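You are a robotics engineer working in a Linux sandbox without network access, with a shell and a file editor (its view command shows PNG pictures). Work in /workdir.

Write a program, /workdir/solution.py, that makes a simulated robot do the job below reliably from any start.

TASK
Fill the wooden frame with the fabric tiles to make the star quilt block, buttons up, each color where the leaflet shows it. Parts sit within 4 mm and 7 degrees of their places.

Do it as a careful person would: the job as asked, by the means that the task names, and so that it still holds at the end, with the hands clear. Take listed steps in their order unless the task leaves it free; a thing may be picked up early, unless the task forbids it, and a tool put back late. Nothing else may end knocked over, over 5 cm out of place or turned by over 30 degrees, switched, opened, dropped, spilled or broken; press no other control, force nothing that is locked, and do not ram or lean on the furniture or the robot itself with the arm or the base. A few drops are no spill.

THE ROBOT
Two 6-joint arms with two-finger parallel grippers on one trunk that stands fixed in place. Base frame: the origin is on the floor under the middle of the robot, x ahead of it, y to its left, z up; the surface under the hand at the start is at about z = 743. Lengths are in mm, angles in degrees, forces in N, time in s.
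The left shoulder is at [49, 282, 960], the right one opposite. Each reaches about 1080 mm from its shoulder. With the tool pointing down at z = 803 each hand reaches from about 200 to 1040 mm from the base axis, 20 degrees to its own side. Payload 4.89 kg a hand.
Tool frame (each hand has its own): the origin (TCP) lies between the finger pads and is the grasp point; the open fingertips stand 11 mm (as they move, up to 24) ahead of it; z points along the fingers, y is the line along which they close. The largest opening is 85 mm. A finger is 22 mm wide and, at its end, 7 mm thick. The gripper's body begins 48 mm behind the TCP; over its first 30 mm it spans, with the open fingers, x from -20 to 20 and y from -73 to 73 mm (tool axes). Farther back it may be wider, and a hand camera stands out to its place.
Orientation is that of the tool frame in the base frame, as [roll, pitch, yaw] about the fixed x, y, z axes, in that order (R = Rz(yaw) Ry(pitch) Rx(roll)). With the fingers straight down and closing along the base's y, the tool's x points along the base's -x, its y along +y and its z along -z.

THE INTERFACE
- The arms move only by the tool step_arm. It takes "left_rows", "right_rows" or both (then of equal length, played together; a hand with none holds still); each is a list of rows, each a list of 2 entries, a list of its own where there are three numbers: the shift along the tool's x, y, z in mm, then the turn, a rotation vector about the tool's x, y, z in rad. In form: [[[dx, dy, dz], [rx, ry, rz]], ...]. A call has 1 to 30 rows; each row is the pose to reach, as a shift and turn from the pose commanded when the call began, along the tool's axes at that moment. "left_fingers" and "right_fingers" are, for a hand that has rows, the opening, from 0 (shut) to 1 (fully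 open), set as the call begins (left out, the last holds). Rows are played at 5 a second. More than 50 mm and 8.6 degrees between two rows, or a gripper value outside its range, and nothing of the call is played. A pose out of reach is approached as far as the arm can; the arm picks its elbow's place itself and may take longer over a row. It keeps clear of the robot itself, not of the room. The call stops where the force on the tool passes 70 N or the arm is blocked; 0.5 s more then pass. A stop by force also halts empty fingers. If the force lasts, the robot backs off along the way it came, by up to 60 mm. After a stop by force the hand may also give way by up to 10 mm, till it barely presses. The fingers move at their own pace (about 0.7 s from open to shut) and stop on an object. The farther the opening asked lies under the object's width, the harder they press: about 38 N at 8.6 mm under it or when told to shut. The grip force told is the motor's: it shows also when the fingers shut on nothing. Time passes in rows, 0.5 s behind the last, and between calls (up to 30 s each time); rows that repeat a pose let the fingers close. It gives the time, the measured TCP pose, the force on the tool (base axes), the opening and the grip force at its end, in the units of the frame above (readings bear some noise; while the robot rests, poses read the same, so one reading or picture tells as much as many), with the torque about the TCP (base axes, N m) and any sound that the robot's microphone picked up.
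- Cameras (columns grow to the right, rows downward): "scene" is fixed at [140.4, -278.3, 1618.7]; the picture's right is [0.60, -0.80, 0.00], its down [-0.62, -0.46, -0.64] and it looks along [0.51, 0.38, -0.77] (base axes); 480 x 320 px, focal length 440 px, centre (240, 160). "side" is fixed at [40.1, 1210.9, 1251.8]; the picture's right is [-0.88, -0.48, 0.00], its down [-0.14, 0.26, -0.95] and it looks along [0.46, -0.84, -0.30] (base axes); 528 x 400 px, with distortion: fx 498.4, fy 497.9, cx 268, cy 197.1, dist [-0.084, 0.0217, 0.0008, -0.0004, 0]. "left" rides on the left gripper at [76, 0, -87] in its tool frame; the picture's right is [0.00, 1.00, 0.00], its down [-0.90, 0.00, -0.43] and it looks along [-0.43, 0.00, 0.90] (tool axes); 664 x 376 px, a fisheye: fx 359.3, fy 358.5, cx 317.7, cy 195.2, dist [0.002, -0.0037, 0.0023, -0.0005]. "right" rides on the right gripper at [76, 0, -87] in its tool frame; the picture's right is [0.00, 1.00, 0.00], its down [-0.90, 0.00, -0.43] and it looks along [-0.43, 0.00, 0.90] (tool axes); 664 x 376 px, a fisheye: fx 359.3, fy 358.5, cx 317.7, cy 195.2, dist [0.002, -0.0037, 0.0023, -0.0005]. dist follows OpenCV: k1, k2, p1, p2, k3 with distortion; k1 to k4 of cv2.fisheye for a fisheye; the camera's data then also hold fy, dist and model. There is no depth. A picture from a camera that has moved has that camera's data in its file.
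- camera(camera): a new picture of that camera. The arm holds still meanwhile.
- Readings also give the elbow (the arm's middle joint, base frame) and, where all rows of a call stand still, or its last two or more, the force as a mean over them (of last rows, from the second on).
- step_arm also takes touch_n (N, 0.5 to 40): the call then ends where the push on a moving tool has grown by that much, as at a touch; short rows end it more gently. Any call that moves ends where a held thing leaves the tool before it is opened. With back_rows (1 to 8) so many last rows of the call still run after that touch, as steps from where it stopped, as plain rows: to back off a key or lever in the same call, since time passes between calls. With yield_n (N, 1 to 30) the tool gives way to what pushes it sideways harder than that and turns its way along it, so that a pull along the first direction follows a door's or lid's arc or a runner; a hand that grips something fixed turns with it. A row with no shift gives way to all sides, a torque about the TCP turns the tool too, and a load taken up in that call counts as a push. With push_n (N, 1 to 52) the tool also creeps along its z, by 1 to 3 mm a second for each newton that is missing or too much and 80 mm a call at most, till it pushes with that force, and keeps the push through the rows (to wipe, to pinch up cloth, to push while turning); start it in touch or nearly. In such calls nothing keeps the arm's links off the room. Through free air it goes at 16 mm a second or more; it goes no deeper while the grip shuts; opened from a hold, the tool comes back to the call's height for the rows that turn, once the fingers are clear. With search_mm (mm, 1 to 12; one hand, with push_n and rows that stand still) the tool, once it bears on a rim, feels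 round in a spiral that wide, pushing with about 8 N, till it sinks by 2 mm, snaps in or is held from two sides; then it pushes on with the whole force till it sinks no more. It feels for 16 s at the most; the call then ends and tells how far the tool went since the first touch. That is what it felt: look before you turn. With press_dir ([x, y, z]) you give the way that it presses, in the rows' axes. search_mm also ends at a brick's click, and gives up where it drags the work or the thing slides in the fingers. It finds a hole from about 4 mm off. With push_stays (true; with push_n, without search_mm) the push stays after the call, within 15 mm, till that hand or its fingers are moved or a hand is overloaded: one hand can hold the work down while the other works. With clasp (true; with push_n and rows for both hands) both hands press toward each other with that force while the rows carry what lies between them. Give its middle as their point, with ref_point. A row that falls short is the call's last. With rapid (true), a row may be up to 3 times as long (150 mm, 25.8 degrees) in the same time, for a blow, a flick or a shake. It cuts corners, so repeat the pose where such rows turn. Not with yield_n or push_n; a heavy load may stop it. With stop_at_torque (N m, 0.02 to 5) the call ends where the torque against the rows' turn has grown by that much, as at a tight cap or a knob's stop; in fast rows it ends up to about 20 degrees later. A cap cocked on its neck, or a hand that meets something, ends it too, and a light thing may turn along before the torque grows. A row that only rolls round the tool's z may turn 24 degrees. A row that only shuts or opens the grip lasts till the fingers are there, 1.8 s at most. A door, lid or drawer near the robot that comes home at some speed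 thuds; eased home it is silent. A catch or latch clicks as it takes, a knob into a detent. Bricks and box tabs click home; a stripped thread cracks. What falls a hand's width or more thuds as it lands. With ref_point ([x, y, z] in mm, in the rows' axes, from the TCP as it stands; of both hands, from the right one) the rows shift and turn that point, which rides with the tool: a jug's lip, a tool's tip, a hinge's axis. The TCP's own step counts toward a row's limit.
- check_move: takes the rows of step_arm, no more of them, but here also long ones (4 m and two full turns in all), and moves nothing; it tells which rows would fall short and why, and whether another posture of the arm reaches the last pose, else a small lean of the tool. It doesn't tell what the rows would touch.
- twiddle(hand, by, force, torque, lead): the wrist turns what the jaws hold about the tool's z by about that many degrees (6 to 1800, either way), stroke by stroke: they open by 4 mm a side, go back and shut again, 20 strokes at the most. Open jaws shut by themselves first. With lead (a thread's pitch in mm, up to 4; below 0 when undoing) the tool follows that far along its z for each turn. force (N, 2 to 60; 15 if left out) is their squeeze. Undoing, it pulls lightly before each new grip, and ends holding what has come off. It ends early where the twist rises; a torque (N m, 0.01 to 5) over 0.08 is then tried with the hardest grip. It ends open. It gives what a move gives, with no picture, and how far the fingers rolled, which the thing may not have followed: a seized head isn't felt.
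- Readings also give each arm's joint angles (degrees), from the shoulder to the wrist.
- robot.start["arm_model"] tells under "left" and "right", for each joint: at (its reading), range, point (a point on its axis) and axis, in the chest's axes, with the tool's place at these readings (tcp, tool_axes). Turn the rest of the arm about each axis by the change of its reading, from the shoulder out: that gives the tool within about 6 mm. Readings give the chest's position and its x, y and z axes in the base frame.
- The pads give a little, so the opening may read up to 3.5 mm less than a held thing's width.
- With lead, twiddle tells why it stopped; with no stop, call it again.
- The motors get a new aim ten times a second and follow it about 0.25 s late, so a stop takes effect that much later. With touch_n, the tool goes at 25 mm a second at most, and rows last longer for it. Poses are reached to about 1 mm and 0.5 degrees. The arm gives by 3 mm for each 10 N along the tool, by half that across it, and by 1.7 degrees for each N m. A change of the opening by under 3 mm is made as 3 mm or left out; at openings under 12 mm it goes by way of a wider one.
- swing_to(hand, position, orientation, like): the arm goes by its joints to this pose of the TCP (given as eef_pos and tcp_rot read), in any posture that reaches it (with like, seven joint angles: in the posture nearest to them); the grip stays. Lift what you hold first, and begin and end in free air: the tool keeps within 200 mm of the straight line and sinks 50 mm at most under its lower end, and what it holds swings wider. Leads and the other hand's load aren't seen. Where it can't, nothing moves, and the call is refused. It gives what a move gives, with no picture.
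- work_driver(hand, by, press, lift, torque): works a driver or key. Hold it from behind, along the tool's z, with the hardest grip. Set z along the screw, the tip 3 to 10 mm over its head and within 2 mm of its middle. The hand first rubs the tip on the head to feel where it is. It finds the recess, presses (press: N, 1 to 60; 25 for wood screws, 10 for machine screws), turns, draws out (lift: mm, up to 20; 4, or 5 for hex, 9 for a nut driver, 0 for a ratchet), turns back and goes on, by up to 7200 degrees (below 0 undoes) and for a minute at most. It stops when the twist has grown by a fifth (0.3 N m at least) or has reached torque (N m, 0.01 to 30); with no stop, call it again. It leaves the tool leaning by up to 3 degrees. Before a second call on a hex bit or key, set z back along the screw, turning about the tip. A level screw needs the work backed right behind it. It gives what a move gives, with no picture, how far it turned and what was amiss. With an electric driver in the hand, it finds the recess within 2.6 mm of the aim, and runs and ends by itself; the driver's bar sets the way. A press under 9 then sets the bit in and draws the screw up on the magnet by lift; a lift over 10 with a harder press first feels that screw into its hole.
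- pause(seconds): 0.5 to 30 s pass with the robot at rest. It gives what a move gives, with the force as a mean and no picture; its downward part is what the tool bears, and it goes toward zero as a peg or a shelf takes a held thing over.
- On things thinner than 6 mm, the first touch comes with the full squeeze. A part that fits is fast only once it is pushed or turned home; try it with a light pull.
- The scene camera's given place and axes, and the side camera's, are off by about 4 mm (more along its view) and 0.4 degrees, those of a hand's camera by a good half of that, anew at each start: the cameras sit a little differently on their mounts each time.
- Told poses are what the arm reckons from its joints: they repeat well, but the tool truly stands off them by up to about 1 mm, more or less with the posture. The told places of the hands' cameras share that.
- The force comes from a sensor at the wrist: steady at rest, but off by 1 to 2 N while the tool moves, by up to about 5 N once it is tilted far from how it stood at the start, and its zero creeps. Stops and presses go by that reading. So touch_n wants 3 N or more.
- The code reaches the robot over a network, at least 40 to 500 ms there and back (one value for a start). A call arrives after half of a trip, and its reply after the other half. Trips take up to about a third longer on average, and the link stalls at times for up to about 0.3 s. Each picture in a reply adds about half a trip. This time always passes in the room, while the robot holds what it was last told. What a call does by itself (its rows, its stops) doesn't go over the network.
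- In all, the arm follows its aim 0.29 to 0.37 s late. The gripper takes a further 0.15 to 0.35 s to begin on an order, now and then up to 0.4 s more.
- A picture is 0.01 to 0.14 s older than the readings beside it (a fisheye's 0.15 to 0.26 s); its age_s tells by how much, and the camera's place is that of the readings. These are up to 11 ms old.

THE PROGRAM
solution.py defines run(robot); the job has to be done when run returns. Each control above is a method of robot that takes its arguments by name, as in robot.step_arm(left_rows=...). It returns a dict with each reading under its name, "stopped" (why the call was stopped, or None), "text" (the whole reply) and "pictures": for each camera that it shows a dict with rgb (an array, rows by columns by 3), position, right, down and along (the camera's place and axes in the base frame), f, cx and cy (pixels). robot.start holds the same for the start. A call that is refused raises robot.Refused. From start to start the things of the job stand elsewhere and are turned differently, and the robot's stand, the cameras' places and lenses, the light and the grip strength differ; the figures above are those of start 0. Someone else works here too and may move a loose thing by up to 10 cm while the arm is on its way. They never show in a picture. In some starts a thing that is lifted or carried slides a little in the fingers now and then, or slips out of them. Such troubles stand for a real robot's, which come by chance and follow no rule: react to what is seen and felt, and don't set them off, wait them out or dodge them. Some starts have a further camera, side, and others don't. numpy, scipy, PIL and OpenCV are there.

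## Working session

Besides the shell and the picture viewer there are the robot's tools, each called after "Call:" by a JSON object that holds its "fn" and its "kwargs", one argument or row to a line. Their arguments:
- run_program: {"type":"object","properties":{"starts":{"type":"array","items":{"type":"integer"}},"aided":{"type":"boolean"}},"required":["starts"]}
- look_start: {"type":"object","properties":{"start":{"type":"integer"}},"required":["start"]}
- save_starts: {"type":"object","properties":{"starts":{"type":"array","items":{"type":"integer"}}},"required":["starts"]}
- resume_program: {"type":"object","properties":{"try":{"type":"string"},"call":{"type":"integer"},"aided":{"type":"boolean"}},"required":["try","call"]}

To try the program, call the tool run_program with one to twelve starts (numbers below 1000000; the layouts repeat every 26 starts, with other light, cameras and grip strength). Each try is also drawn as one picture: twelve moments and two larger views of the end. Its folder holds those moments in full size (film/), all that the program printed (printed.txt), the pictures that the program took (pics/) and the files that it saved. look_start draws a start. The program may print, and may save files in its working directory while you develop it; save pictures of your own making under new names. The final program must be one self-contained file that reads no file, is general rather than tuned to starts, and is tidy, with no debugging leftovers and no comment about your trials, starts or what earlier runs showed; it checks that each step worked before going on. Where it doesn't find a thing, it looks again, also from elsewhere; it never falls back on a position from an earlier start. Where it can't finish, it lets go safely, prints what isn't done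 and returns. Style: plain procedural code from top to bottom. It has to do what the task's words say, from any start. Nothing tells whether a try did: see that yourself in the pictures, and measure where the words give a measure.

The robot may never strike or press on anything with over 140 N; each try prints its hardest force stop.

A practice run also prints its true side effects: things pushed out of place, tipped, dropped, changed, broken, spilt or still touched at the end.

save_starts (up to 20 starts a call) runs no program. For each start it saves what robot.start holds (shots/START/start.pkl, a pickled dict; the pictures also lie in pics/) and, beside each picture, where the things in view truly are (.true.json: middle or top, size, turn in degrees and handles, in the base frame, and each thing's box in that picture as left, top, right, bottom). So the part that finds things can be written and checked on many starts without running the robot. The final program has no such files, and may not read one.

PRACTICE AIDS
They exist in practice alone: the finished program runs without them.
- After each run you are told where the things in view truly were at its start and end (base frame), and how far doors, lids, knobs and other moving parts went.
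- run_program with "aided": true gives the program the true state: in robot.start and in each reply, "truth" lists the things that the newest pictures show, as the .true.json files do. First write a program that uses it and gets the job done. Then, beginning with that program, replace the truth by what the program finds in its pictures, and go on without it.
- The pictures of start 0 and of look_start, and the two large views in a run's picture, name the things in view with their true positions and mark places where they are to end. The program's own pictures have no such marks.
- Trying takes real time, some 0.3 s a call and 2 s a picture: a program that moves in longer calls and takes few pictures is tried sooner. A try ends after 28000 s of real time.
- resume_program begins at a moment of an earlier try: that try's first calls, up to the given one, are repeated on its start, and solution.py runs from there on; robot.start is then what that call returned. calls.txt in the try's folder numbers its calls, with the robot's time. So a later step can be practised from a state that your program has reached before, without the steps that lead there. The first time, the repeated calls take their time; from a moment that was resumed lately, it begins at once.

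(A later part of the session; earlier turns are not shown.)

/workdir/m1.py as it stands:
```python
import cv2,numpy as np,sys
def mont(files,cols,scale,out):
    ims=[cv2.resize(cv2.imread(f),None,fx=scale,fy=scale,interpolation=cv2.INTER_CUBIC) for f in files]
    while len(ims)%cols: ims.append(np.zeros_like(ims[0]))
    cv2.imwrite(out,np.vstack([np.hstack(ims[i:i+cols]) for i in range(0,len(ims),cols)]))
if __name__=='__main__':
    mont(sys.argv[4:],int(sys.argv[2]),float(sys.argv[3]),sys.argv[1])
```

View /workdir/v/a.png

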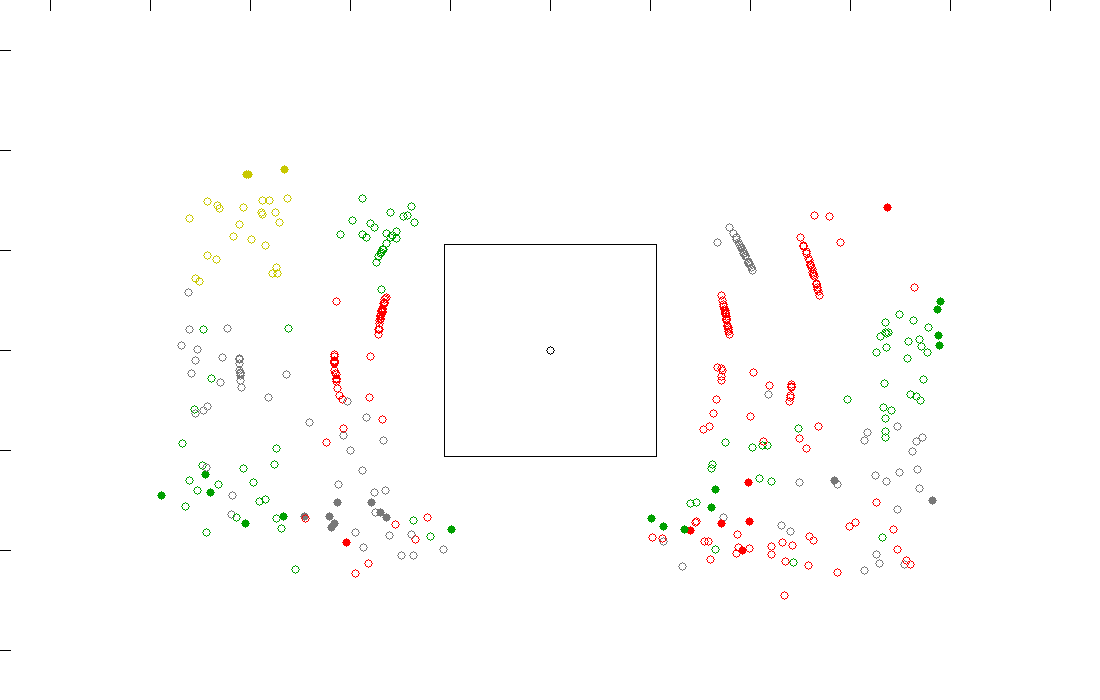

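Call:
{"fn": "run_program", "kwargs": {
  "starts": [0],
  "aided": true
}}

```text
start 0: the program ran to its end; ended at 79 s after 55 calls; force stops 0; side effects: none; picture: runs/004_start0/film.png
truly, at the start (base frame, mm): block frame middle [705.0, 153.0, 762.0], turned -92.0 degrees; large square tile middle [843.0, 428.0, 766.0], turned -5.0 degrees; small square tile middle [812.0, 317.0, 766.0], turned -86.0 degrees; small square tile middle [727.0, 415.0, 766.0], turned 27.0 degrees; small square tile middle [548.0, -8.0, 765.0], turned 145.0 degrees; small square tile middle [722.0, -183.0, 766.0], turned -99.0 degrees; large triangle tile middle [539.0, 374.0, 759.0], turned 6.0 degrees; large triangle tile middle [706.0, 506.0, 766.0], turned 3.0 degrees; large triangle tile middle [802.0, -41.0, 766.0], turned -89.0 degrees; large triangle tile middle [614.0, -213.0, 766.0], turned -104.0 degrees; small triangle tile middle [745.0, 322.0, 766.0], turned 3.0 degrees; small triangle tile middle [519.0, -106.0, 756.0], turned -91.0 degrees; small triangle tile middle [782.0, -110.0, 766.0], turned 80.0 degrees; small triangle tile middle [671.0, -88.0, 766.0], turned -12.0 degrees; small triangle tile middle [531.0, 308.0, 756.0], turned 141.0 degrees; small triangle tile middle [736.0, -23.0, 766.0], turned -98.0 degrees
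truly, at the end (base frame, mm): block frame middle [705.0, 153.0, 762.0], turned -92.0 degrees; large square tile middle [843.0, 428.0, 766.0], turned -5.0 degrees; small square tile middle [812.0, 317.0, 766.0], turned -86.0 degrees; small square tile middle [705.0, 222.0, 774.0], turned -2.0 degrees; small square tile middle [548.0, -8.0, 765.0], turned 145.0 degrees; small square tile middle [722.0, -183.0, 766.0], turned -99.0 degrees; large triangle tile middle [539.0, 374.0, 759.0], turned 6.0 degrees; large triangle tile middle [706.0, 506.0, 766.0], turned 3.0 degrees; large triangle tile middle [802.0, -41.0, 766.0], turned -89.0 degrees; large triangle tile middle [614.0, -213.0, 766.0], turned -104.0 degrees; small triangle tile middle [745.0, 322.0, 766.0], turned 3.0 degrees; small triangle tile middle [519.0, -106.0, 756.0], turned -91.0 degrees; small triangle tile middle [782.0, -110.0, 766.0], turned 80.0 degrees; small triangle tile middle [671.0, -88.0, 766.0], turned -12.0 degrees; small triangle tile middle [531.0, 308.0, 756.0], turned 141.0 degrees; small triangle tile middle [736.0, -23.0, 766.0], turned -98.0 degrees
changed by as much as was asked; the commanded pose now lies on the row's line, as far along as the tool got [('stopped in row 13 (left hand)', "the force on the tool changed by as much as was asked; the commanded pose now lies on the row's line, as far along as the tool got")]
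 pause 60.1 p [704.9 221.8 803.6] err [-0.1 -9.2 -0.1] [-0.  0. -0.] F [0.0, 0.0, 0.6] w 14.0 37.8 None [('left_mean force', [-0.03, 0.0, 0.68]), ('right_mean force', [0.22, -0.3, -0.19])]
  cam [ 75.09  -1.62 -87.5 ] [-25.46   0.03  90.03]
   truth [('block fra', [705.0, 153.0, 762.0], -92.0, 0), ('small squ', [705.0, 221.0, 776.0], -2.0, 0)]
open 62.0 p [704.9 221.8 803.6] err [0. 0. 0.] [-0.  0. -0.] F [-0.2, -0.1, 0.8] w 25.6 0.1 None [('left_mean force', [-0.02, 0.02, 0.77]), ('right_mean force', [0.22, -0.29, -0.22])]
   truth [('block fra', [705.0, 153.0, 762.0], -92.0, 0), ('small squ', [705.0, 222.0, 774.0], -2.0, 0)]
move 63.4 p [704.6 221.6 843.7] err [-0.3 -0.2  0.1] [-0.  0. -0.] F [-0.4, 0.5, 0.2] w 25.6 0.0 None []
  cam [ 75.2   -1.23 -87.7 ] [-25.47   0.05  90.02]
   truth [('block fra', [705.0, 153.0, 762.0], -92.0, 0), ('small squ', [705.0, 222.0, 774.0], -2.0, 0)]
move 65.3 p [704.8 152.9 800. ] err [-0.2 -0.1  0. ] [-0.3 -0.1 -0.1] F [0.4, 0.9, 0.6] w 0.0 30.8 None []
floor 69.8 p [705.4 152.7 784.5] err [ 0.4 -0.3 14.5] [-0.2  0.  -0.1] F [-0.2, 0.7, 1.8] w 0.0 31.0 stopped in row 18 (left hand): the force on the tool changed by as much as was asked; the commanded pose now lies on the row's line, as far along as the tool got [('stopped in row 18 (left hand)', "the force on the tool changed by as much as was asked; the commanded pose now lies on the row's line, as far along as the tool got")]
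 pause 71.0 p [705.4 152.7 784.5] err [ 0.4 -0.3 14.5] [-0.2  0.  -0.1] F [-0.2, 0.8, 1.1] w 0.0 30.7 None [('left_mean force', [-0.2, 0.68, 1.22]), ('right_mean force', [0.19, -0.26, -0.23])]
  cam [ 75.5   -1.74 -87.29] [-25.47   0.08  89.99]
move 72.8 p [704.8 153.5 849.6] err [-0.2  0.5 -0.4] [-0.  -0.1 -0.1] F [0.0, 0.9, 0.2] w 85.2 0.2 None []
move 75.0 p [688.7 318.  800.4] err [-1.3  0.   0.4] [ 0.21 -0.   -0.09] F [0.9, 0.4, 0.6] w 85.2 0.1 None []
  cam [ 75.37  -1.85 -86.84] [-25.51   0.17  90.03]
move 76.4 p [714.1 318.2 790.3] err [-0.9  0.2  0.3] [ 0.28 -0.   -0.02] F [0.5, 0.6, 1.5] w 85.2 0.0 None []
  cam [ 75.37  -1.49 -87.4 ] [-25.46   0.06  90.04]
move 79.0 p [689.3 318.  900.7] err [-0.7  0.   0.7] [-0.1 -0.1 -0. ] F [-0.2, 0.8, 0.5] w 85.2 0.2 None []
```

```bash
cd /workdir; cut -c1-150 runs/004_start0/printed.txt | head -62; P=runs/004_start0/pics; ls $P/*_left.png | tail -n +4 | xargs python3 m1.py v/a.png 3 1
```

```text
move 2.4 p [727.4 415.2 829.8] err [ 0.4  0.2 -0.2] [-0.1  0.1  0. ] F [-0.1, 0.2, 0.9] w 85.2 0.0 None []
 pause 3.7 p [727.1 414.9 829.6] err [ 0.1 -0.1 -0.4] [0. 0. 0.] F [-0.5, 0.1, 1.1] w 85.2 0.0 None [('left_mean force', [-0.36, 0.03, 1.14]), ('right
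 pause 4.9 p [727.1 415.  829.6] err [ 0.1  0.  -0.4] [0. 0. 0.] F [-0.4, 0.0, 1.2] w 85.2 0.0 None [('left_mean force', [-0.35, 0.03, 1.13]), ('right
 pause 7.7 p [727.1 414.9 829.6] err [ 0.1 -0.1 -0.4] [0. 0. 0.] F [-0.2, 0.1, 1.0] w 85.2 0.0 None [('left_mean force', [-0.32, 0.04, 1.15]), ('right
  cam [ 75.5  -1.5 -87.5] [-25.45   0.04  89.97]
  cam [ 75.5  -1.5 -87.5] [-25.45   0.04  89.97]
same 9.5 p [727.1 414.9 829.6] err [ 0.1 -0.1 -0.4] [0. 0. 0.] F [-0.2, 0.1, 1.5] w 85.2 0.0 None [('left_mean force', [-0.36, 0.04, 1.13]), ('right_m
same 10.7 p [727.1 414.9 829.6] err [ 0.1 -0.1 -0.4] [0. 0. 0.] F [-0.1, -0.1, 1.1] w 85.2 0.0 None [('left_mean force', [-0.34, 0.05, 1.16]), ('right
same 11.9 p [727.1 414.9 829.6] err [ 0.1 -0.1 -0.4] [0. 0. 0.] F [-0.5, 0.1, 1.2] w 85.2 0.1 None [('left_mean force', [-0.38, 0.09, 1.15]), ('right_
small 13.0 p [727.1 414.9 829.6] err [-0.2 -0.1 -0.4] [0. 0. 0.] F [-0.6, 0.0, 1.1] w 85.2 0.1 None []
small 14.1 p [727.1 414.9 829.6] err [-0.5 -0.1 -0.4] [0. 0. 0.] F [-0.5, 0.1, 1.0] w 85.2 0.1 None []
small 15.2 p [727.8 415.4 829.7] err [-0.1  0.4 -0.3] [0. 0. 0.] F [-0.2, -0.4, 0.6] w 85.2 0.0 None []
small 16.3 p [727.8 415.3 829.8] err [-0.4  0.3 -0.2] [0. 0. 0.] F [-0.1, -0.5, 0.8] w 85.2 0.1 None []
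small 17.4 p [727.8 415.3 829.8] err [-0.7  0.3 -0.2] [0. 0. 0.] F [-0.5, -0.5, 0.7] w 85.2 0.1 None []
1mm 18.6 p [726.9 416.1 830. ] err [-0.1  0.1  0. ] [0. 0. 0.] F [0.5, 0.3, 0.7] w 85.2 0.1 None []
1mm 19.7 p [726.5 416.9 830.2] err [-0.5 -0.1  0.2] [0. 0. 0.] F [0.1, 0.4, 0.0] w 85.2 0.1 None []
1mm 20.8 p [726.8 418.3 829.9] err [-0.2  0.3 -0.1] [0. 0. 0.] F [-0.5, 0.2, -0.2] w 85.2 0.2 None []
move 23.6 p [726.4 415.3 820.3] err [-0.6  0.3  0.3] [-0.  -0.   0.1] F [-0.6, 0.4, 1.5] w 29.6 0.0 None []
 pause 24.9 p [726.4 415.3 820.3] err [-0.6  0.3  0.3] [-0. -0.  0.] F [-0.4, 0.3, 1.2] w 29.6 0.1 None [('left_mean force', [-0.47, 0.52, 1.27]), ('r
move 29.0 p [726.4 415.3 820.4] err [-0.6  0.3  0.4] [-0.05  0.09 -0.  ] F [-0.4, 0.4, 0.3] w 29.6 0.1 None []
 pause 30.2 p [726.4 415.3 820.4] err [-0.6  0.3  0.4] [-0.05  0.09 -0.  ] F [-0.5, 0.8, 0.7] w 29.6 0.0 None [('left_mean force', [-0.5, 0.58, 0.48])
move 33.6 p [726.3 415.4 820.5] err [-0.7  0.4  0.5] [-0.  -0.  -0.1] F [0.3, 0.0, 0.9] w 29.6 0.0 None []
 pause 34.8 p [726.3 415.4 820.4] err [-0.7  0.4  0.4] [-0.  -0.  -0.1] F [0.0, 0.1, 0.8] w 29.6 0.0 None [('left_mean force', [0.2, 0.0, 0.79]), ('ri
touch 37.6 p [726.6 415.5 791.2] err [-0.4  0.5 11.2] [-0.  -0.  -0.1] F [-0.3, 0.2, 2.0] w 29.6 0.1 stopped in row 10 (left hand): the force on the t
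 pause 38.9 p [726.6 415.5 791.3] err [-0.4  0.5 11.3] [-0.  -0.  -0.1] F [0.1, 0.3, 0.9] w 29.6 0.0 None [('left_mean force', [-0.14, 0.32, 1.17]), (
zero 40.0 p [726.6 415.5 791.3] err [0. 0. 0.] [0. 0. 0.] F [-0.8, -0.1, 3.5] w 29.6 0.1 None [('left_mean force', [-0.06, 0.38, 1.04]), ('right_mean 
move 41.1 p [726.5 415.6 794.3] err [-0.1  0.1  0. ] [-0.  -0.  -0.1] F [0.1, 0.5, 0.3] w 29.6 0.0 None []
  cam [ 75.5   -1.84 -87.5 ] [-25.51   0.05  90.01]
close 42.9 p [726.5 415.6 794.3] err [-0.1  0.1  0. ] [-0.  -0.   0.2] F [0.0, 0.3, 0.4] w 14.0 38.2 None [('left_mean force', [-0.02, 0.51, 0.49]), (
 pause 44.1 p [726.5 415.6 794.3] err [-0.1  0.1  0. ] [-0.  -0.   0.2] F [0.1, 0.4, 0.5] w 14.0 37.6 None [('left_mean force', [0.02, 0.48, 0.57]), (
  cam [ 75.25  -1.8  -87.5 ] [-25.49   0.06  89.98]
   truth [('block fra', [705.0, 153.0, 762.0], -92.0, 0), ('small squ', [726.0, 415.0, 766.0], 27.0, 0)]
move 45.6 p [726.7 415.5 831.2] err [ 0.1  0.  -0.1] [-0.  -0.   0.2] F [-0.2, 0.6, 0.3] w 14.0 38.4 None []
  cam [ 75.42  -1.71 -87.7 ] [-25.48   0.05  89.99]
   truth [('block fra', [705.0, 153.0, 762.0], -92.0, 0), ('small squ', [727.0, 415.0, 803.0], 27.0, 0)]
move 48.5 p [705.7 152.4 831.3] err [ 0.7 -0.6  0. ] [ 0.1 -0.  -0. ] F [-0.9, 1.1, 0.3] w 14.0 37.7 None []
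  cam [ 75.09  -1.37 -86.9 ] [-25.44   0.05  89.95]
   truth [('block fra', [705.0, 153.0, 762.0], -92.0, 0), ('small squ', [706.0, 152.0, 803.0], -2.0, 0)]
touch 51.6 p [705.7 152.6 802.2] err [ 0.7 -0.4 15.9] [ 0.1 -0.   0.1] F [0.5, 0.8, 1.6] w 14.0 37.4 stopped in row 10 (left hand): the force on the t
 pause 52.8 p [705.7 152.6 802.2] err [ 0.7 -0.4 15.9] [ 0.1 -0.   0.1] F [-0.1, 0.6, 0.9] w 14.0 38.0 None [('left_mean force', [0.15, 0.75, 1.25]), 
  cam [ 75.29  -1.44 -87.6 ] [-25.45   0.08  90.04]
   truth [('block fra', [705.0, 153.0, 762.0], -92.0, 0), ('small squ', [705.0, 153.0, 774.0], -2.0, 0)]
move 55.5 p [705.2 212.8 804. ] err [ 0.2 -0.2  0.3] [ 0.1 -0.   0.1] F [0.0, 1.0, 0.2] w 14.0 37.9 None []
   truth [('block fra', [705.0, 153.0, 762.0], -92.0, 0), ('small squ', [705.0, 213.0, 776.0], -2.0, 0)]
wall 58.8 p [704.9 221.8 803.6] err [-0.1 -9.2 -0.1] [-0.  0. -0.] F [0.2, -1.4, 0.4] w 14.0 37.8 stopped in row 13 (left hand): the force on the tool
 pause 60.1 p [704.9 221.8 803.6] err [-0.1 -9.2 -0.1] [-0.  0. -0.] F [0.0, 0.0, 0.6] w 14.0 37.8 None [('left_mean force', [-0.03, 0.0, 0.68]), ('ri
  cam [ 75.09  -1.62 -87.5 ] [-25.46   0.03  90.03]
   truth [('block fra', [705.0, 153.0, 762.0], -92.0, 0), ('small squ', [705.0, 221.0, 776.0], -2.0, 0)]
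open 62.0 p [704.9 221.8 803.6] err [0. 0. 0.] [-0.  0. -0.] F [-0.2, -0.1, 0.8] w 25.6 0.1 None [('left_mean force', [-0.02, 0.02, 0.77]), ('right_me
   truth [('block fra', [705.0, 153.0, 762.0], -92.0, 0), ('small squ', [705.0, 222.0, 774.0], -2.0, 0)]
move 63.4 p [704.6 221.6 843.7] err [-0.3 -0.2  0.1] [-0.  0. -0.] F [-0.4, 0.5, 0.2] w 25.6 0.0 None []
  cam [ 75.2   -1.23 -87.7 ] [-25.47   0.05  90.02]
   truth [('block fra', [705.0, 153.0, 762.0], -92.0, 0), ('small squ', [705.0, 222.0, 774.0], -2.0, 0)]
move 65.3 p [704.8 152.9 800. ] err [-0.2 -0.1  0. ] [-0.3 -0.1 -0.1] F [0.4, 0.9, 0.6] w 0.0 30.8 None []
floor 69.8 p [705.4 152.7 784.5] err [ 0.4 -0.3 14.5] [-0.2  0.  -0.1] F [-0.2, 0.7, 1.8] w 0.0 31.0 stopped in row 18 (left hand): the force on the t
 pause 71.0 p [705.4 152.7 784.5] err [ 0.4 -0.3 14.5] [-0.2  0.  -0.1] F [-0.2, 0.8, 1.1] w 0.0 30.7 None [('left_mean force', [-0.2, 0.68, 1.22]), (
  cam [ 75.5   -1.74 -87.29] [-25.47   0.08  89.99]
move 72.8 p [704.8 153.5 849.6] err [-0.2  0.5 -0.4] [-0.  -0.1 -0.1] F [0.0, 0.9, 0.2] w 85.2 0.2 None []
move 75.0 p [688.7 318.  800.4] err [-1.3  0.   0.4] [ 0.21 -0.   -0.09] F [0.9, 0.4, 0.6] w 85.2 0.1 None []
  cam [ 75.37  -1.85 -86.84] [-25.51   0.17  90.03]
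move 76.4 p [714.1 318.2 790.3] err [-0.9  0.2  0.3] [ 0.28 -0.   -0.02] F [0.5, 0.6, 1.5] w 85.2 0.0 None []
  cam [ 75.37  -1.49 -87.4 ] [-25.46   0.06  90.04]
```

View /workdir/v/a.png

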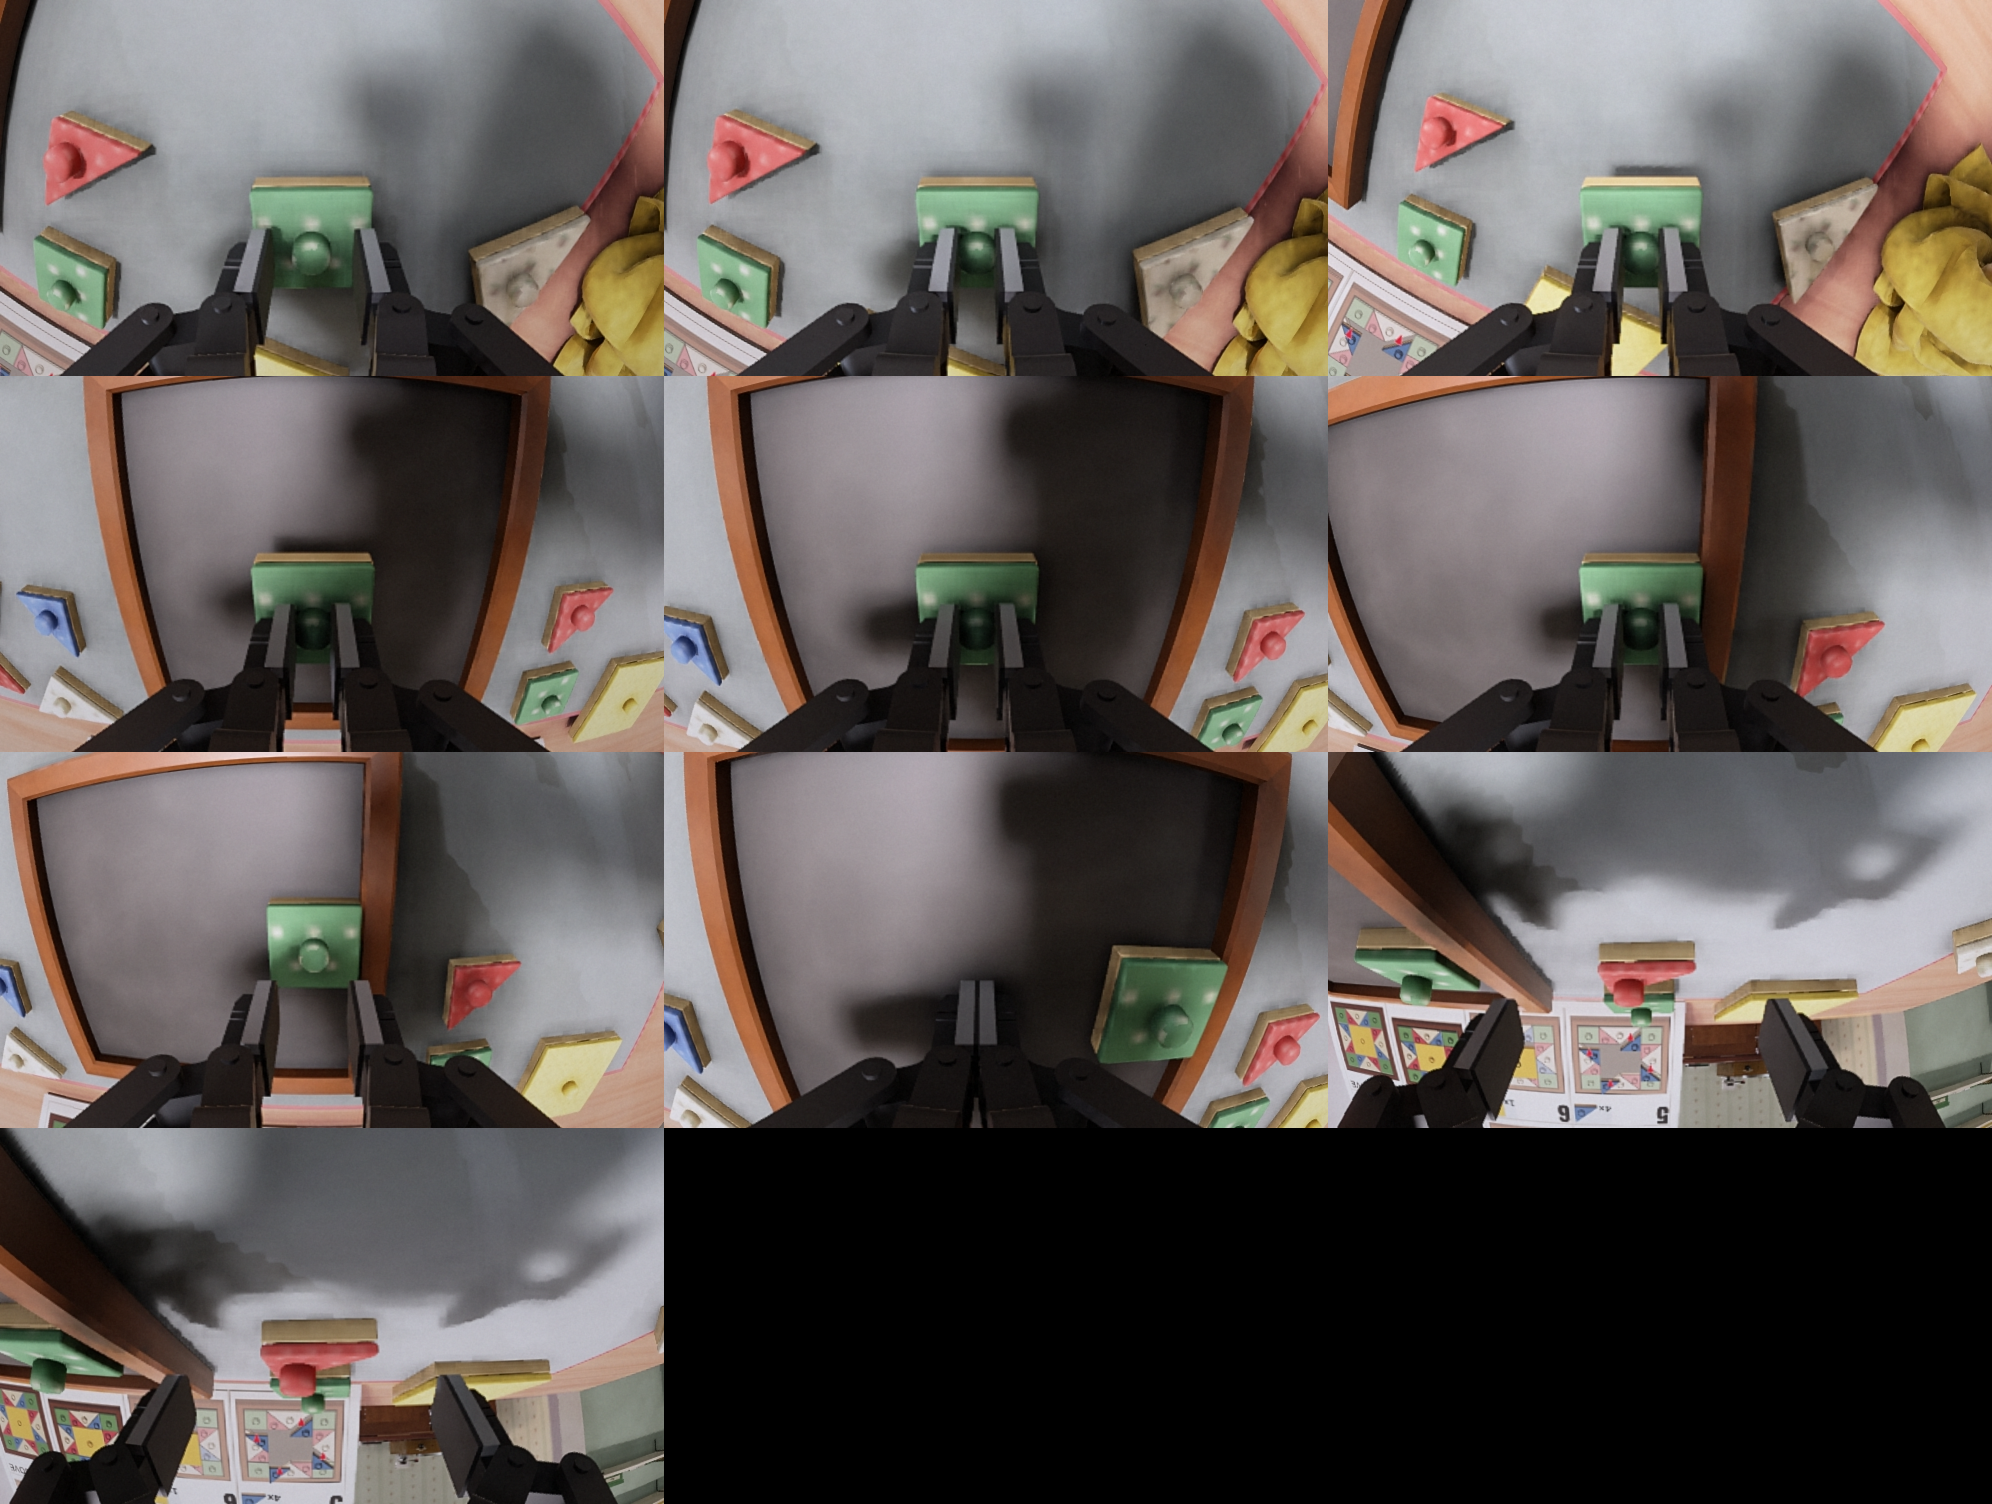

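```bash
cd /workdir; python3 - <<'E'
import cv2,glob,numpy as np
f=sorted(glob.glob('runs/004_start0/pics/*_left.png'))
a=cv2.imread(f[-1])[170:310,0:400]; b=cv2.imread(f[-9])[160:300,130:530]
cv2.imwrite('v/a.png',cv2.resize(np.vstack([a,b]),None,fx=4,fy=4,interpolation=cv2.INTER_CUBIC))
E
cat > solution.py <<'E'
import numpy as np, time, pickle
from scipy.spatial.transform import Rotation as Rot
np.set_printoptions(precision=2,suppress=True)
def run(robot):
    st={'r':robot.start}
    def pose(h):
        r=st['r']; return np.array(r[h+'_eef_pos']),Rot.from_euler('xyz',r[h+'_tcp_rot'],degrees=True).as_matrix()
    cmd={h:pose(h) for h in('left','right')}
    def move(h,p,R,**k):
        p0,R0=cmd[h]
        d=R0.T@(np.array(p)-p0); w=Rot.from_matrix(R0.T@R).as_rotvec()
        n=int(max(np.linalg.norm(d)/48,np.degrees(np.linalg.norm(w))/8.4))+1
        rows=[[(d*(i+1)/n).tolist(),(w*(i+1)/n).tolist()] for i in range(n)]
        rows+=[rows[-1]]
        st['r']=robot.step_arm(**{h+'_rows':rows},**k)
        cmd[h]=(np.array(p,float),R)
        if st['r']['stopped'] or np.linalg.norm(pose(h)[0]-p)>3: print('short',h,p,st['r']['stopped']); cmd[h]=pose(h)
    def down(yaw,pitch=0): return Rot.from_euler('z',yaw,degrees=True).as_matrix()@np.diag([-1.,1,-1])@Rot.from_euler('y',pitch,degrees=True).as_matrix()
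    base={'left':np.array([60,420,960.]),'right':np.array([60,-420,960.])}
    log=[]
    def look(h,target,dist,yaw,pitch,tag):
        for pt in np.arange(pitch,-35,-5):
            R=down(yaw,pt); p=np.array(target)-R@(np.array([75.5,-1.5,-87.4])+dist*np.array([-.43,0,.903]))
            W=p-242*R[:,2]
            if np.linalg.norm(W-base[h])<895: break
        else: return
        move(h,p,R); c=robot.camera(camera=h)['pictures'][h]; log.append((tag,h,c,pose(h)))
    T=robot.start['truth']; fr=T[0]; F=np.array(fr['centre']); 
    for h,sg in(('left',1),('right',-1)):
        o='right' if h=='left' else 'left'
        move(o,[430,-sg*560,1020],down(0))
        az=np.degrees(np.arctan2(F[1]-base[h][1],F[0]-60))
        for yaw,pitch,dist in((0,10,290),(az+55,0,270),(az-55,0,270),(az,-15,250)): look(h,F,dist,yaw,pitch,'frame')
        for dx,dy in((-150,160),(-150,340),(-30,350),(-30,170),(90,170),(90,340)):
            look(h,F+[dx,sg*dy,0],290,0,10 if dx<0 else 0,'survey')
        for t in T[1:]:
            c=np.array(t['centre'])
            if (c[1]-F[1])*sg>0 and ('large' in t['name'] or t['tilt']>0):
                for yaw in((-40,40) if t['tilt']<60 else (-90,-30,30,90)): look(h,c,200,yaw,0,'close')
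    move(h,F+[-100,-150,200],down(0))
    R=down(0,-25); move(h,F+[-30,-90,190],R); c=robot.camera(camera=h)['pictures'][h]; log.append(('leaflet',h,c,pose(h)))
    pickle.dump({'log':log,'truth':T,'start':robot.start},open('data.pkl','wb'))
E
df -h /workdir | tail -1
```

```text
/dev/vda        252G  1.5G   80G   2% /
```

View /workdir/v/a.png

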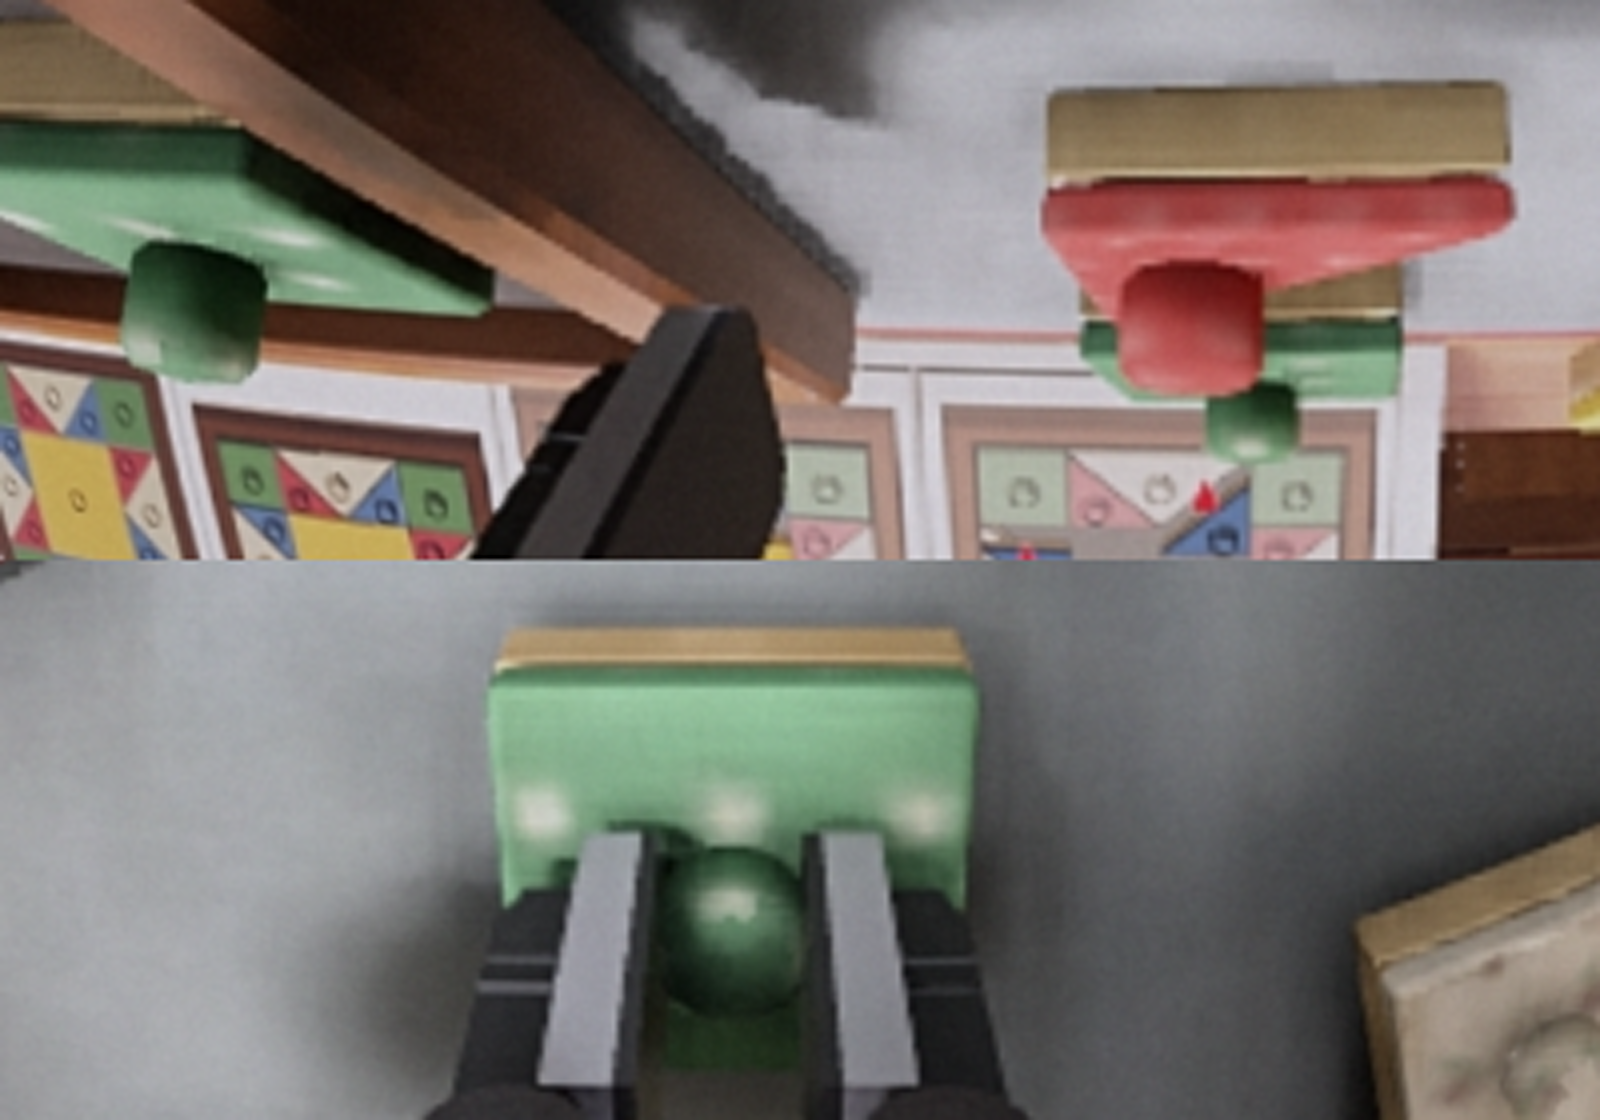

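Call:
{"fn": "run_program", "kwargs": {
  "starts": [7,6,3,1,22,15],
  "aided": true
}}

```text
start 7: the program ran to its end; ended at 107 s after 65 calls; force stops 0; side effects: none; picture: runs/005_start7/film.png
truly, at the start (base frame, mm): block frame middle [793.0, 46.0, 760.0], turned -92.0 degrees; large square tile middle [935.0, 377.0, 764.0], turned 65.0 degrees; small square tile middle [923.0, 244.0, 764.0], turned -78.0 degrees; small square tile middle [675.0, 353.0, 764.0], turned -78.0 degrees; small square tile middle [744.0, -251.0, 764.0], turned 117.0 degrees; small square tile middle [797.0, -325.0, 764.0], turned 65.0 degrees; large triangle tile middle [659.0, 258.0, 764.0], turned -160.0 degrees; large triangle tile middle [798.0, 415.0, 764.0], turned 137.0 degrees; large triangle tile middle [892.0, -147.0, 764.0], turned -89.0 degrees; large triangle tile middle [662.0, -290.0, 764.0], turned 65.0 degrees; small triangle tile middle [831.0, 214.0, 764.0], turned 3.0 degrees; small triangle tile middle [602.0, -112.0, 754.0], turned -70.0 degrees; small triangle tile middle [874.0, -216.0, 764.0], turned 80.0 degrees; small triangle tile middle [582.0, -189.0, 754.0], turned 123.0 degrees; small triangle tile middle [769.0, 260.0, 764.0], turned -84.0 degrees; small triangle tile middle [827.0, -130.0, 764.0], turned -98.0 degrees
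truly, at the end (base frame, mm): block frame middle [793.0, 46.0, 760.0], turned -92.0 degrees; large square tile middle [935.0, 377.0, 764.0], turned 65.0 degrees; small square tile middle [923.0, 244.0, 764.0], turned -78.0 degrees; small square tile middle [675.0, 353.0, 764.0], turned -78.0 degrees; small square tile middle [744.0, -251.0, 764.0], turned 117.0 degrees; small square tile middle [797.0, -325.0, 764.0], turned 65.0 degrees; large triangle tile middle [659.0, 258.0, 764.0], turned -160.0 degrees; large triangle tile middle [798.0, 415.0, 764.0], turned 137.0 degrees; large triangle tile middle [892.0, -147.0, 764.0], turned -89.0 degrees; large triangle tile middle [662.0, -290.0, 764.0], turned 65.0 degrees; small triangle tile middle [831.0, 214.0, 764.0], turned 3.0 degrees; small triangle tile middle [602.0, -112.0, 754.0], turned -70.0 degrees; small triangle tile middle [874.0, -216.0, 764.0], turned 80.0 degrees; small triangle tile middle [582.0, -189.0, 754.0], turned 123.0 degrees; small triangle tile middle [769.0, 260.0, 764.0], turned -84.0 degrees; small triangle tile middle [827.0, -130.0, 764.0], turned -98.0 degrees

start 6: the program ran to its end; ended at 114 s after 77 calls; force stops 0; side effects: none; picture: runs/005_start6/film.png
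truly, at the start (base frame, mm): block frame middle [847.0, 139.0, 762.0], turned -96.0 degrees; large square tile middle [996.0, 482.0, 766.0], turned 170.0 degrees; small square tile middle [999.0, 327.0, 766.0], turned 150.0 degrees; small square tile middle [788.0, 495.0, 766.0], turned 131.0 degrees; small square tile middle [679.0, 38.0, 762.0], turned 177.0 degrees; small square tile middle [790.0, -194.0, 766.0], turned 90.0 degrees; large triangle tile middle [695.0, 352.0, 758.0], turned 17.0 degrees; large triangle tile middle [869.0, 462.0, 766.0], turned -120.0 degrees; large triangle tile middle [932.0, -61.0, 766.0], turned -93.0 degrees; large triangle tile middle [634.0, -190.0, 756.0], turned 42.0 degrees; small triangle tile middle [898.0, 305.0, 766.0], turned -1.0 degrees; small triangle tile middle [798.0, -27.0, 766.0], turned -104.0 degrees; small triangle tile middle [908.0, -128.0, 766.0], turned 76.0 degrees; small triangle tile middle [647.0, -53.0, 763.0], turned -171.0 degrees; small triangle tile middle [800.0, 320.0, 766.0], turned -46.0 degrees; small triangle tile middle [868.0, -39.0, 766.0], turned -102.0 degrees
truly, at the end (base frame, mm): block frame middle [847.0, 139.0, 762.0], turned -96.0 degrees; large square tile middle [996.0, 482.0, 766.0], turned 170.0 degrees; small square tile middle [999.0, 327.0, 766.0], turned 150.0 degrees; small square tile middle [788.0, 495.0, 766.0], turned 131.0 degrees; small square tile middle [679.0, 38.0, 762.0], turned 177.0 degrees; small square tile middle [790.0, -194.0, 766.0], turned 90.0 degrees; large triangle tile middle [695.0, 352.0, 758.0], turned 17.0 degrees; large triangle tile middle [869.0, 462.0, 766.0], turned -120.0 degrees; large triangle tile middle [932.0, -61.0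, 766.0], turned -93.0 degrees; large triangle tile middle [634.0, -190.0, 756.0], turned 42.0 degrees; small triangle tile middle [898.0, 305.0, 766.0], turned -1.0 degrees; small triangle tile middle [798.0, -27.0, 766.0], turned -104.0 degrees; small triangle tile middle [908.0, -128.0, 766.0], turned 76.0 degrees; small triangle tile middle [647.0, -53.0, 763.0], turned -171.0 degrees; small triangle tile middle [800.0, 320.0, 766.0], turned -46.0 degrees; small triangle tile middle [868.0, -39.0, 766.0], turned -102.0 degrees

start 3: the program ran to its end; ended at 127 s after 77 calls; force stops 0; side effects: none; picture: runs/005_start3/film.png
truly, at the start (base frame, mm): block frame middle [752.0, -9.0, 767.0], turned -95.0 degrees; large square tile middle [928.0, 293.0, 770.0], turned -73.0 degrees; small square tile middle [896.0, 130.0, 771.0], turned -171.0 degrees; small square tile middle [603.0, 276.0, 761.0], turned 176.0 degrees; small square tile middle [638.0, -171.0, 771.0], turned -91.0 degrees; small square tile middle [708.0, -369.0, 771.0], turned -74.0 degrees; large triangle tile middle [667.0, 198.0, 771.0], turned 81.0 degrees; large triangle tile middle [692.0, 338.0, 771.0], turned 66.0 degrees; large triangle tile middle [840.0, -207.0, 771.0], turned -92.0 degrees; large triangle tile middle [614.0, -378.0, 771.0], turned -85.0 degrees; small triangle tile middle [799.0, 157.0, 771.0], turned 0.0 degrees; small triangle tile middle [572.0, -149.0, 766.0], turned 3.0 degrees; small triangle tile middle [895.0, -346.0, 748.0], turned -109.0 degrees; small triangle tile middle [537.0, -267.0, 761.0], turned 70.0 degrees; small triangle tile middle [740.0, 207.0, 771.0], turned -87.0 degrees; small triangle tile middle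 [775.0, -187.0, 771.0], turned -101.0 degrees
truly, at the end (base frame, mm): block frame middle [752.0, -9.0, 767.0], turned -95.0 degrees; large square tile middle [928.0, 293.0, 770.0], turned -73.0 degrees; small square tile middle [896.0, 130.0, 771.0], turned -171.0 degrees; small square tile middle [603.0, 276.0, 761.0], turned 176.0 degrees; small square tile middle [638.0, -171.0, 771.0], turned -91.0 degrees; small square tile middle [708.0, -369.0, 771.0], turned -74.0 degrees; large triangle tile middle [667.0, 198.0, 771.0], turned 81.0 degrees; large triangle tile middle [692.0, 338.0, 771.0], turned 66.0 degrees; large triangle tile middle [840.0, -207.0, 771.0], turned -92.0 degrees; large triangle tile middle [614.0, -378.0, 771.0], turned -85.0 degrees; small triangle tile middle [799.0, 157.0, 771.0], turned 0.0 degrees; small triangle tile middle [572.0, -149.0, 766.0], turned 3.0 degrees; small triangle tile middle [895.0, -346.0, 748.0], turned -109.0 degrees; small triangle tile middle [537.0, -267.0, 761.0], turned 70.0 degrees; small triangle tile middle [740.0, 207.0, 771.0], turned -87.0 degrees; small triangle tile middle [775.0, -187.0, 771.0], turned -101.0 degrees

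start 1: the program ran to its end; ended at 101 s after 67 calls; force stops 0; side effects: none; picture: runs/005_start1/film.png
truly, at the start (base frame, mm): block frame middle [765.0, 278.0, 764.0], turned -87.0 degrees; large square tile middle [834.0, 629.0, 768.0], turned 86.0 degrees; small square tile middle [826.0, 447.0, 768.0], turned 11.0 degrees; small square tile middle [614.0, 569.0, 768.0], turned 53.0 degrees; small square tile middle [673.0, 103.0, 768.0], turned -83.0 degrees; small square tile middle [770.0, -111.0, 766.0], turned 25.0 degrees; large triangle tile middle [566.0, 385.0, 758.0], turned -92.0 degrees; large triangle tile middle [728.0, 587.0, 768.0], turned -91.0 degrees; large triangle tile middle [878.0, 92.0, 768.0], turned -84.0 degrees; large triangle tile middle [675.0, -36.0, 768.0], turned 97.0 degrees; small triangle tile middle [759.0, 458.0, 768.0], turned -65.0 degrees; small triangle tile middle [593.0, -27.0, 758.0], turned 151.0 degrees; small triangle tile middle [864.0, 22.0, 768.0], turned 85.0 degrees; small triangle tile middle [593.0, 133.0, 758.0], turned 81.0 degrees; small triangle tile middle [542.0, 473.0, 758.0], turned 161.0 degrees; small triangle tile middle [811.0, 105.0, 768.0], turned -93.0 degrees
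truly, at the end (base frame, mm): block frame middle [765.0, 278.0, 764.0], turned -87.0 degrees; large square tile middle [834.0, 629.0, 768.0], turned 86.0 degrees; small square tile middle [826.0, 447.0, 768.0], turned 11.0 degrees; small square tile middle [614.0, 569.0, 768.0], turned 53.0 degrees; small square tile middle [673.0, 103.0, 768.0], turned -83.0 degrees; small square tile middle [770.0, -111.0, 766.0], turned 25.0 degrees; large triangle tile middle [566.0, 385.0, 758.0], turned -92.0 degrees; large triangle tile middle [728.0, 587.0, 768.0], turned -91.0 degrees; large triangle tile middle [878.0, 92.0, 768.0], turned -84.0 degrees; large triangle tile middle [675.0, -36.0, 768.0], turned 97.0 degrees; small triangle tile middle [759.0, 458.0, 768.0], turned -65.0 degrees; small triangle tile middle [593.0, -27.0, 758.0], turned 151.0 degrees; small triangle tile middle [864.0, 22.0, 768.0], turned 85.0 degrees; small triangle tile middle [593.0, 133.0, 758.0], turned 81.0 degrees; small triangle tile middle [542.0, 473.0, 758.0], turned 161.0 degrees; small triangle tile middle [811.0, 105.0, 768.0], turned -93.0 degrees

start 22: the program ran to its end; ended at 99 s after 73 calls; force stops 0; side effects: none; picture: runs/005_start22/film.png
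truly, at the start (base frame, mm): block frame middle [749.0, 302.0, 768.0], turned -84.0 degrees; large square tile middle [854.0, 587.0, 772.0], turned 103.0 degrees; small square tile middle [866.0, 466.0, 772.0], turned -159.0 degrees; small square tile middle [582.0, 616.0, 772.0], turned -156.0 degrees; small square tile middle [570.0, 401.0, 767.0], turned 168.0 degrees; small square tile middle [785.0, -47.0, 772.0], turned 23.0 degrees; large triangle tile middle [629.0, 490.0, 772.0], turned 92.0 degrees; large triangle tile middle [725.0, 566.0, 772.0], turned 172.0 degrees; large triangle tile middle [872.0, 123.0, 772.0], turned -81.0 degrees; large triangle tile middle [619.0, 18.0, 767.0], turned -125.0 degrees; small triangle tile middle [765.0, 474.0, 772.0], turned 11.0 degrees; small triangle tile middle [714.0, 83.0, 772.0], turned 123.0 degrees; small triangle tile middle [862.0, 52.0, 772.0], turned 88.0 degrees; small triangle tile middle [617.0, 104.0, 771.0], turned -87.0 degrees; small triangle tile middle [557.0, 506.0, 767.0], turned 26.0 degrees; small triangle tile middle [804.0, 131.0, 772.0], turned -90.0 degrees
truly, at the end (base frame, mm): block frame middle [749.0, 302.0, 768.0], turned -84.0 degrees; large square tile middle [854.0, 587.0, 772.0], turned 103.0 degrees; small square tile middle [866.0, 466.0, 772.0], turned -159.0 degrees; small square tile middle [582.0, 616.0, 772.0], turned -156.0 degrees; small square tile middle [570.0, 401.0, 767.0], turned 168.0 degrees; small square tile middle [785.0, -47.0, 772.0], turned 23.0 degrees; large triangle tile middle [629.0, 490.0, 772.0], turned 92.0 degrees; large triangle tile middle [725.0, 566.0, 772.0], turned 172.0 degrees; large triangle tile middle [872.0, 123.0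, 772.0], turned -81.0 degrees; large triangle tile middle [619.0, 18.0, 767.0], turned -125.0 degrees; small triangle tile middle [765.0, 474.0, 772.0], turned 11.0 degrees; small triangle tile middle [714.0, 83.0, 772.0], turned 123.0 degrees; small triangle tile middle [862.0, 52.0, 772.0], turned 88.0 degrees; small triangle tile middle [617.0, 104.0, 771.0], turned -87.0 degrees; small triangle tile middle [557.0, 506.0, 767.0], turned 26.0 degrees; small triangle tile middle [804.0, 131.0, 772.0], turned -90.0 degrees

start 15: the program ran to its end; ended at 108 s after 69 calls; force stops 0; side effects: none; picture: runs/005_start15/film.png
truly, at the start (base frame, mm): block frame middle [772.0, 102.0, 768.0], turned -92.0 degrees; large square tile middle [915.0, 409.0, 772.0], turned 126.0 degrees; small square tile middle [895.0, 278.0, 772.0], turned -26.0 degrees; small square tile middle [594.0, 371.0, 762.0], turned -43.0 degrees; small square tile middle [596.0, -11.0, 767.0], turned -167.0 degrees; small square tile middle [743.0, -271.0, 772.0], turned -111.0 degrees; large triangle tile middle [620.0, 281.0, 770.0], turned -175.0 degrees; large triangle tile middle [759.0, 413.0, 772.0], turned -96.0 degrees; large triangle tile middle [869.0, -92.0, 772.0], turned -89.0 degrees; large triangle tile middle [622.0, -280.0, 772.0], turned 165.0 degrees; small triangle tile middle [811.0, 270.0, 772.0], turned 3.0 degrees; small triangle tile middle [577.0, -140.0, 762.0], turned 142.0 degrees; small triangle tile middle [835.0, -262.0, 772.0], turned 131.0 degrees; small triangle tile middle [684.0, -147.0, 772.0], turned 106.0 degrees; small triangle tile middle [749.0, 317.0, 772.0], turned -84.0 degrees; small triangle tile middle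 [754.0, -69.0, 772.0], turned -112.0 degrees
truly, at the end (base frame, mm): block frame middle [772.0, 102.0, 768.0], turned -92.0 degrees; large square tile middle [915.0, 409.0, 772.0], turned 126.0 degrees; small square tile middle [895.0, 278.0, 772.0], turned -26.0 degrees; small square tile middle [594.0, 371.0, 762.0], turned -43.0 degrees; small square tile middle [596.0, -11.0, 767.0], turned -167.0 degrees; small square tile middle [743.0, -271.0, 772.0], turned -111.0 degrees; large triangle tile middle [620.0, 281.0, 770.0], turned -175.0 degrees; large triangle tile middle [759.0, 413.0, 772.0], turned -96.0 degrees; large triangle tile middle [869.0, -92.0, 772.0], turned -89.0 degrees; large triangle tile middle [622.0, -280.0, 772.0], turned 165.0 degrees; small triangle tile middle [811.0, 270.0, 772.0], turned 3.0 degrees; small triangle tile middle [577.0, -140.0, 762.0], turned 142.0 degrees; small triangle tile middle [835.0, -262.0, 772.0], turned 131.0 degrees; small triangle tile middle [684.0, -147.0, 772.0], turned 106.0 degrees; small triangle tile middle [749.0, 317.0, 772.0], turned -84.0 degrees; small triangle tile middle [754.0, -69.0, 772.0], turned -112.0 degrees
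```

```bash
cd /workdir; ls runs/005_start7; cat runs/005_*/printed.txt; cat > sheet.py <<'E'
import pickle,cv2,sys,numpy as np
def sheet(ims,cols,scale,out):
    ims=[cv2.resize(i,None,fx=scale,fy=scale,interpolation=cv2.INTER_AREA if scale<1 else cv2.INTER_CUBIC) for i in ims]
    while len(ims)%cols: ims.append(np.zeros_like(ims[0]))
    cv2.imwrite(out,np.vstack([np.hstack(ims[i:i+cols]) for i in range(0,len(ims),cols)])[...,::-1])
if __name__=='__main__':
    d=pickle.load(open(sys.argv[1]+'/data.pkl','rb'))
    sheet([l[2]['rgb'] for l in d['log']],5,0.6,sys.argv[2])
E
python3 sheet.py runs/005_start7 v/a.png; python3 sheet.py runs/005_start6 v/b.png
```

```text
calls.txt
data.pkl
film
film.png
pics
printed.txt
solution.py
```

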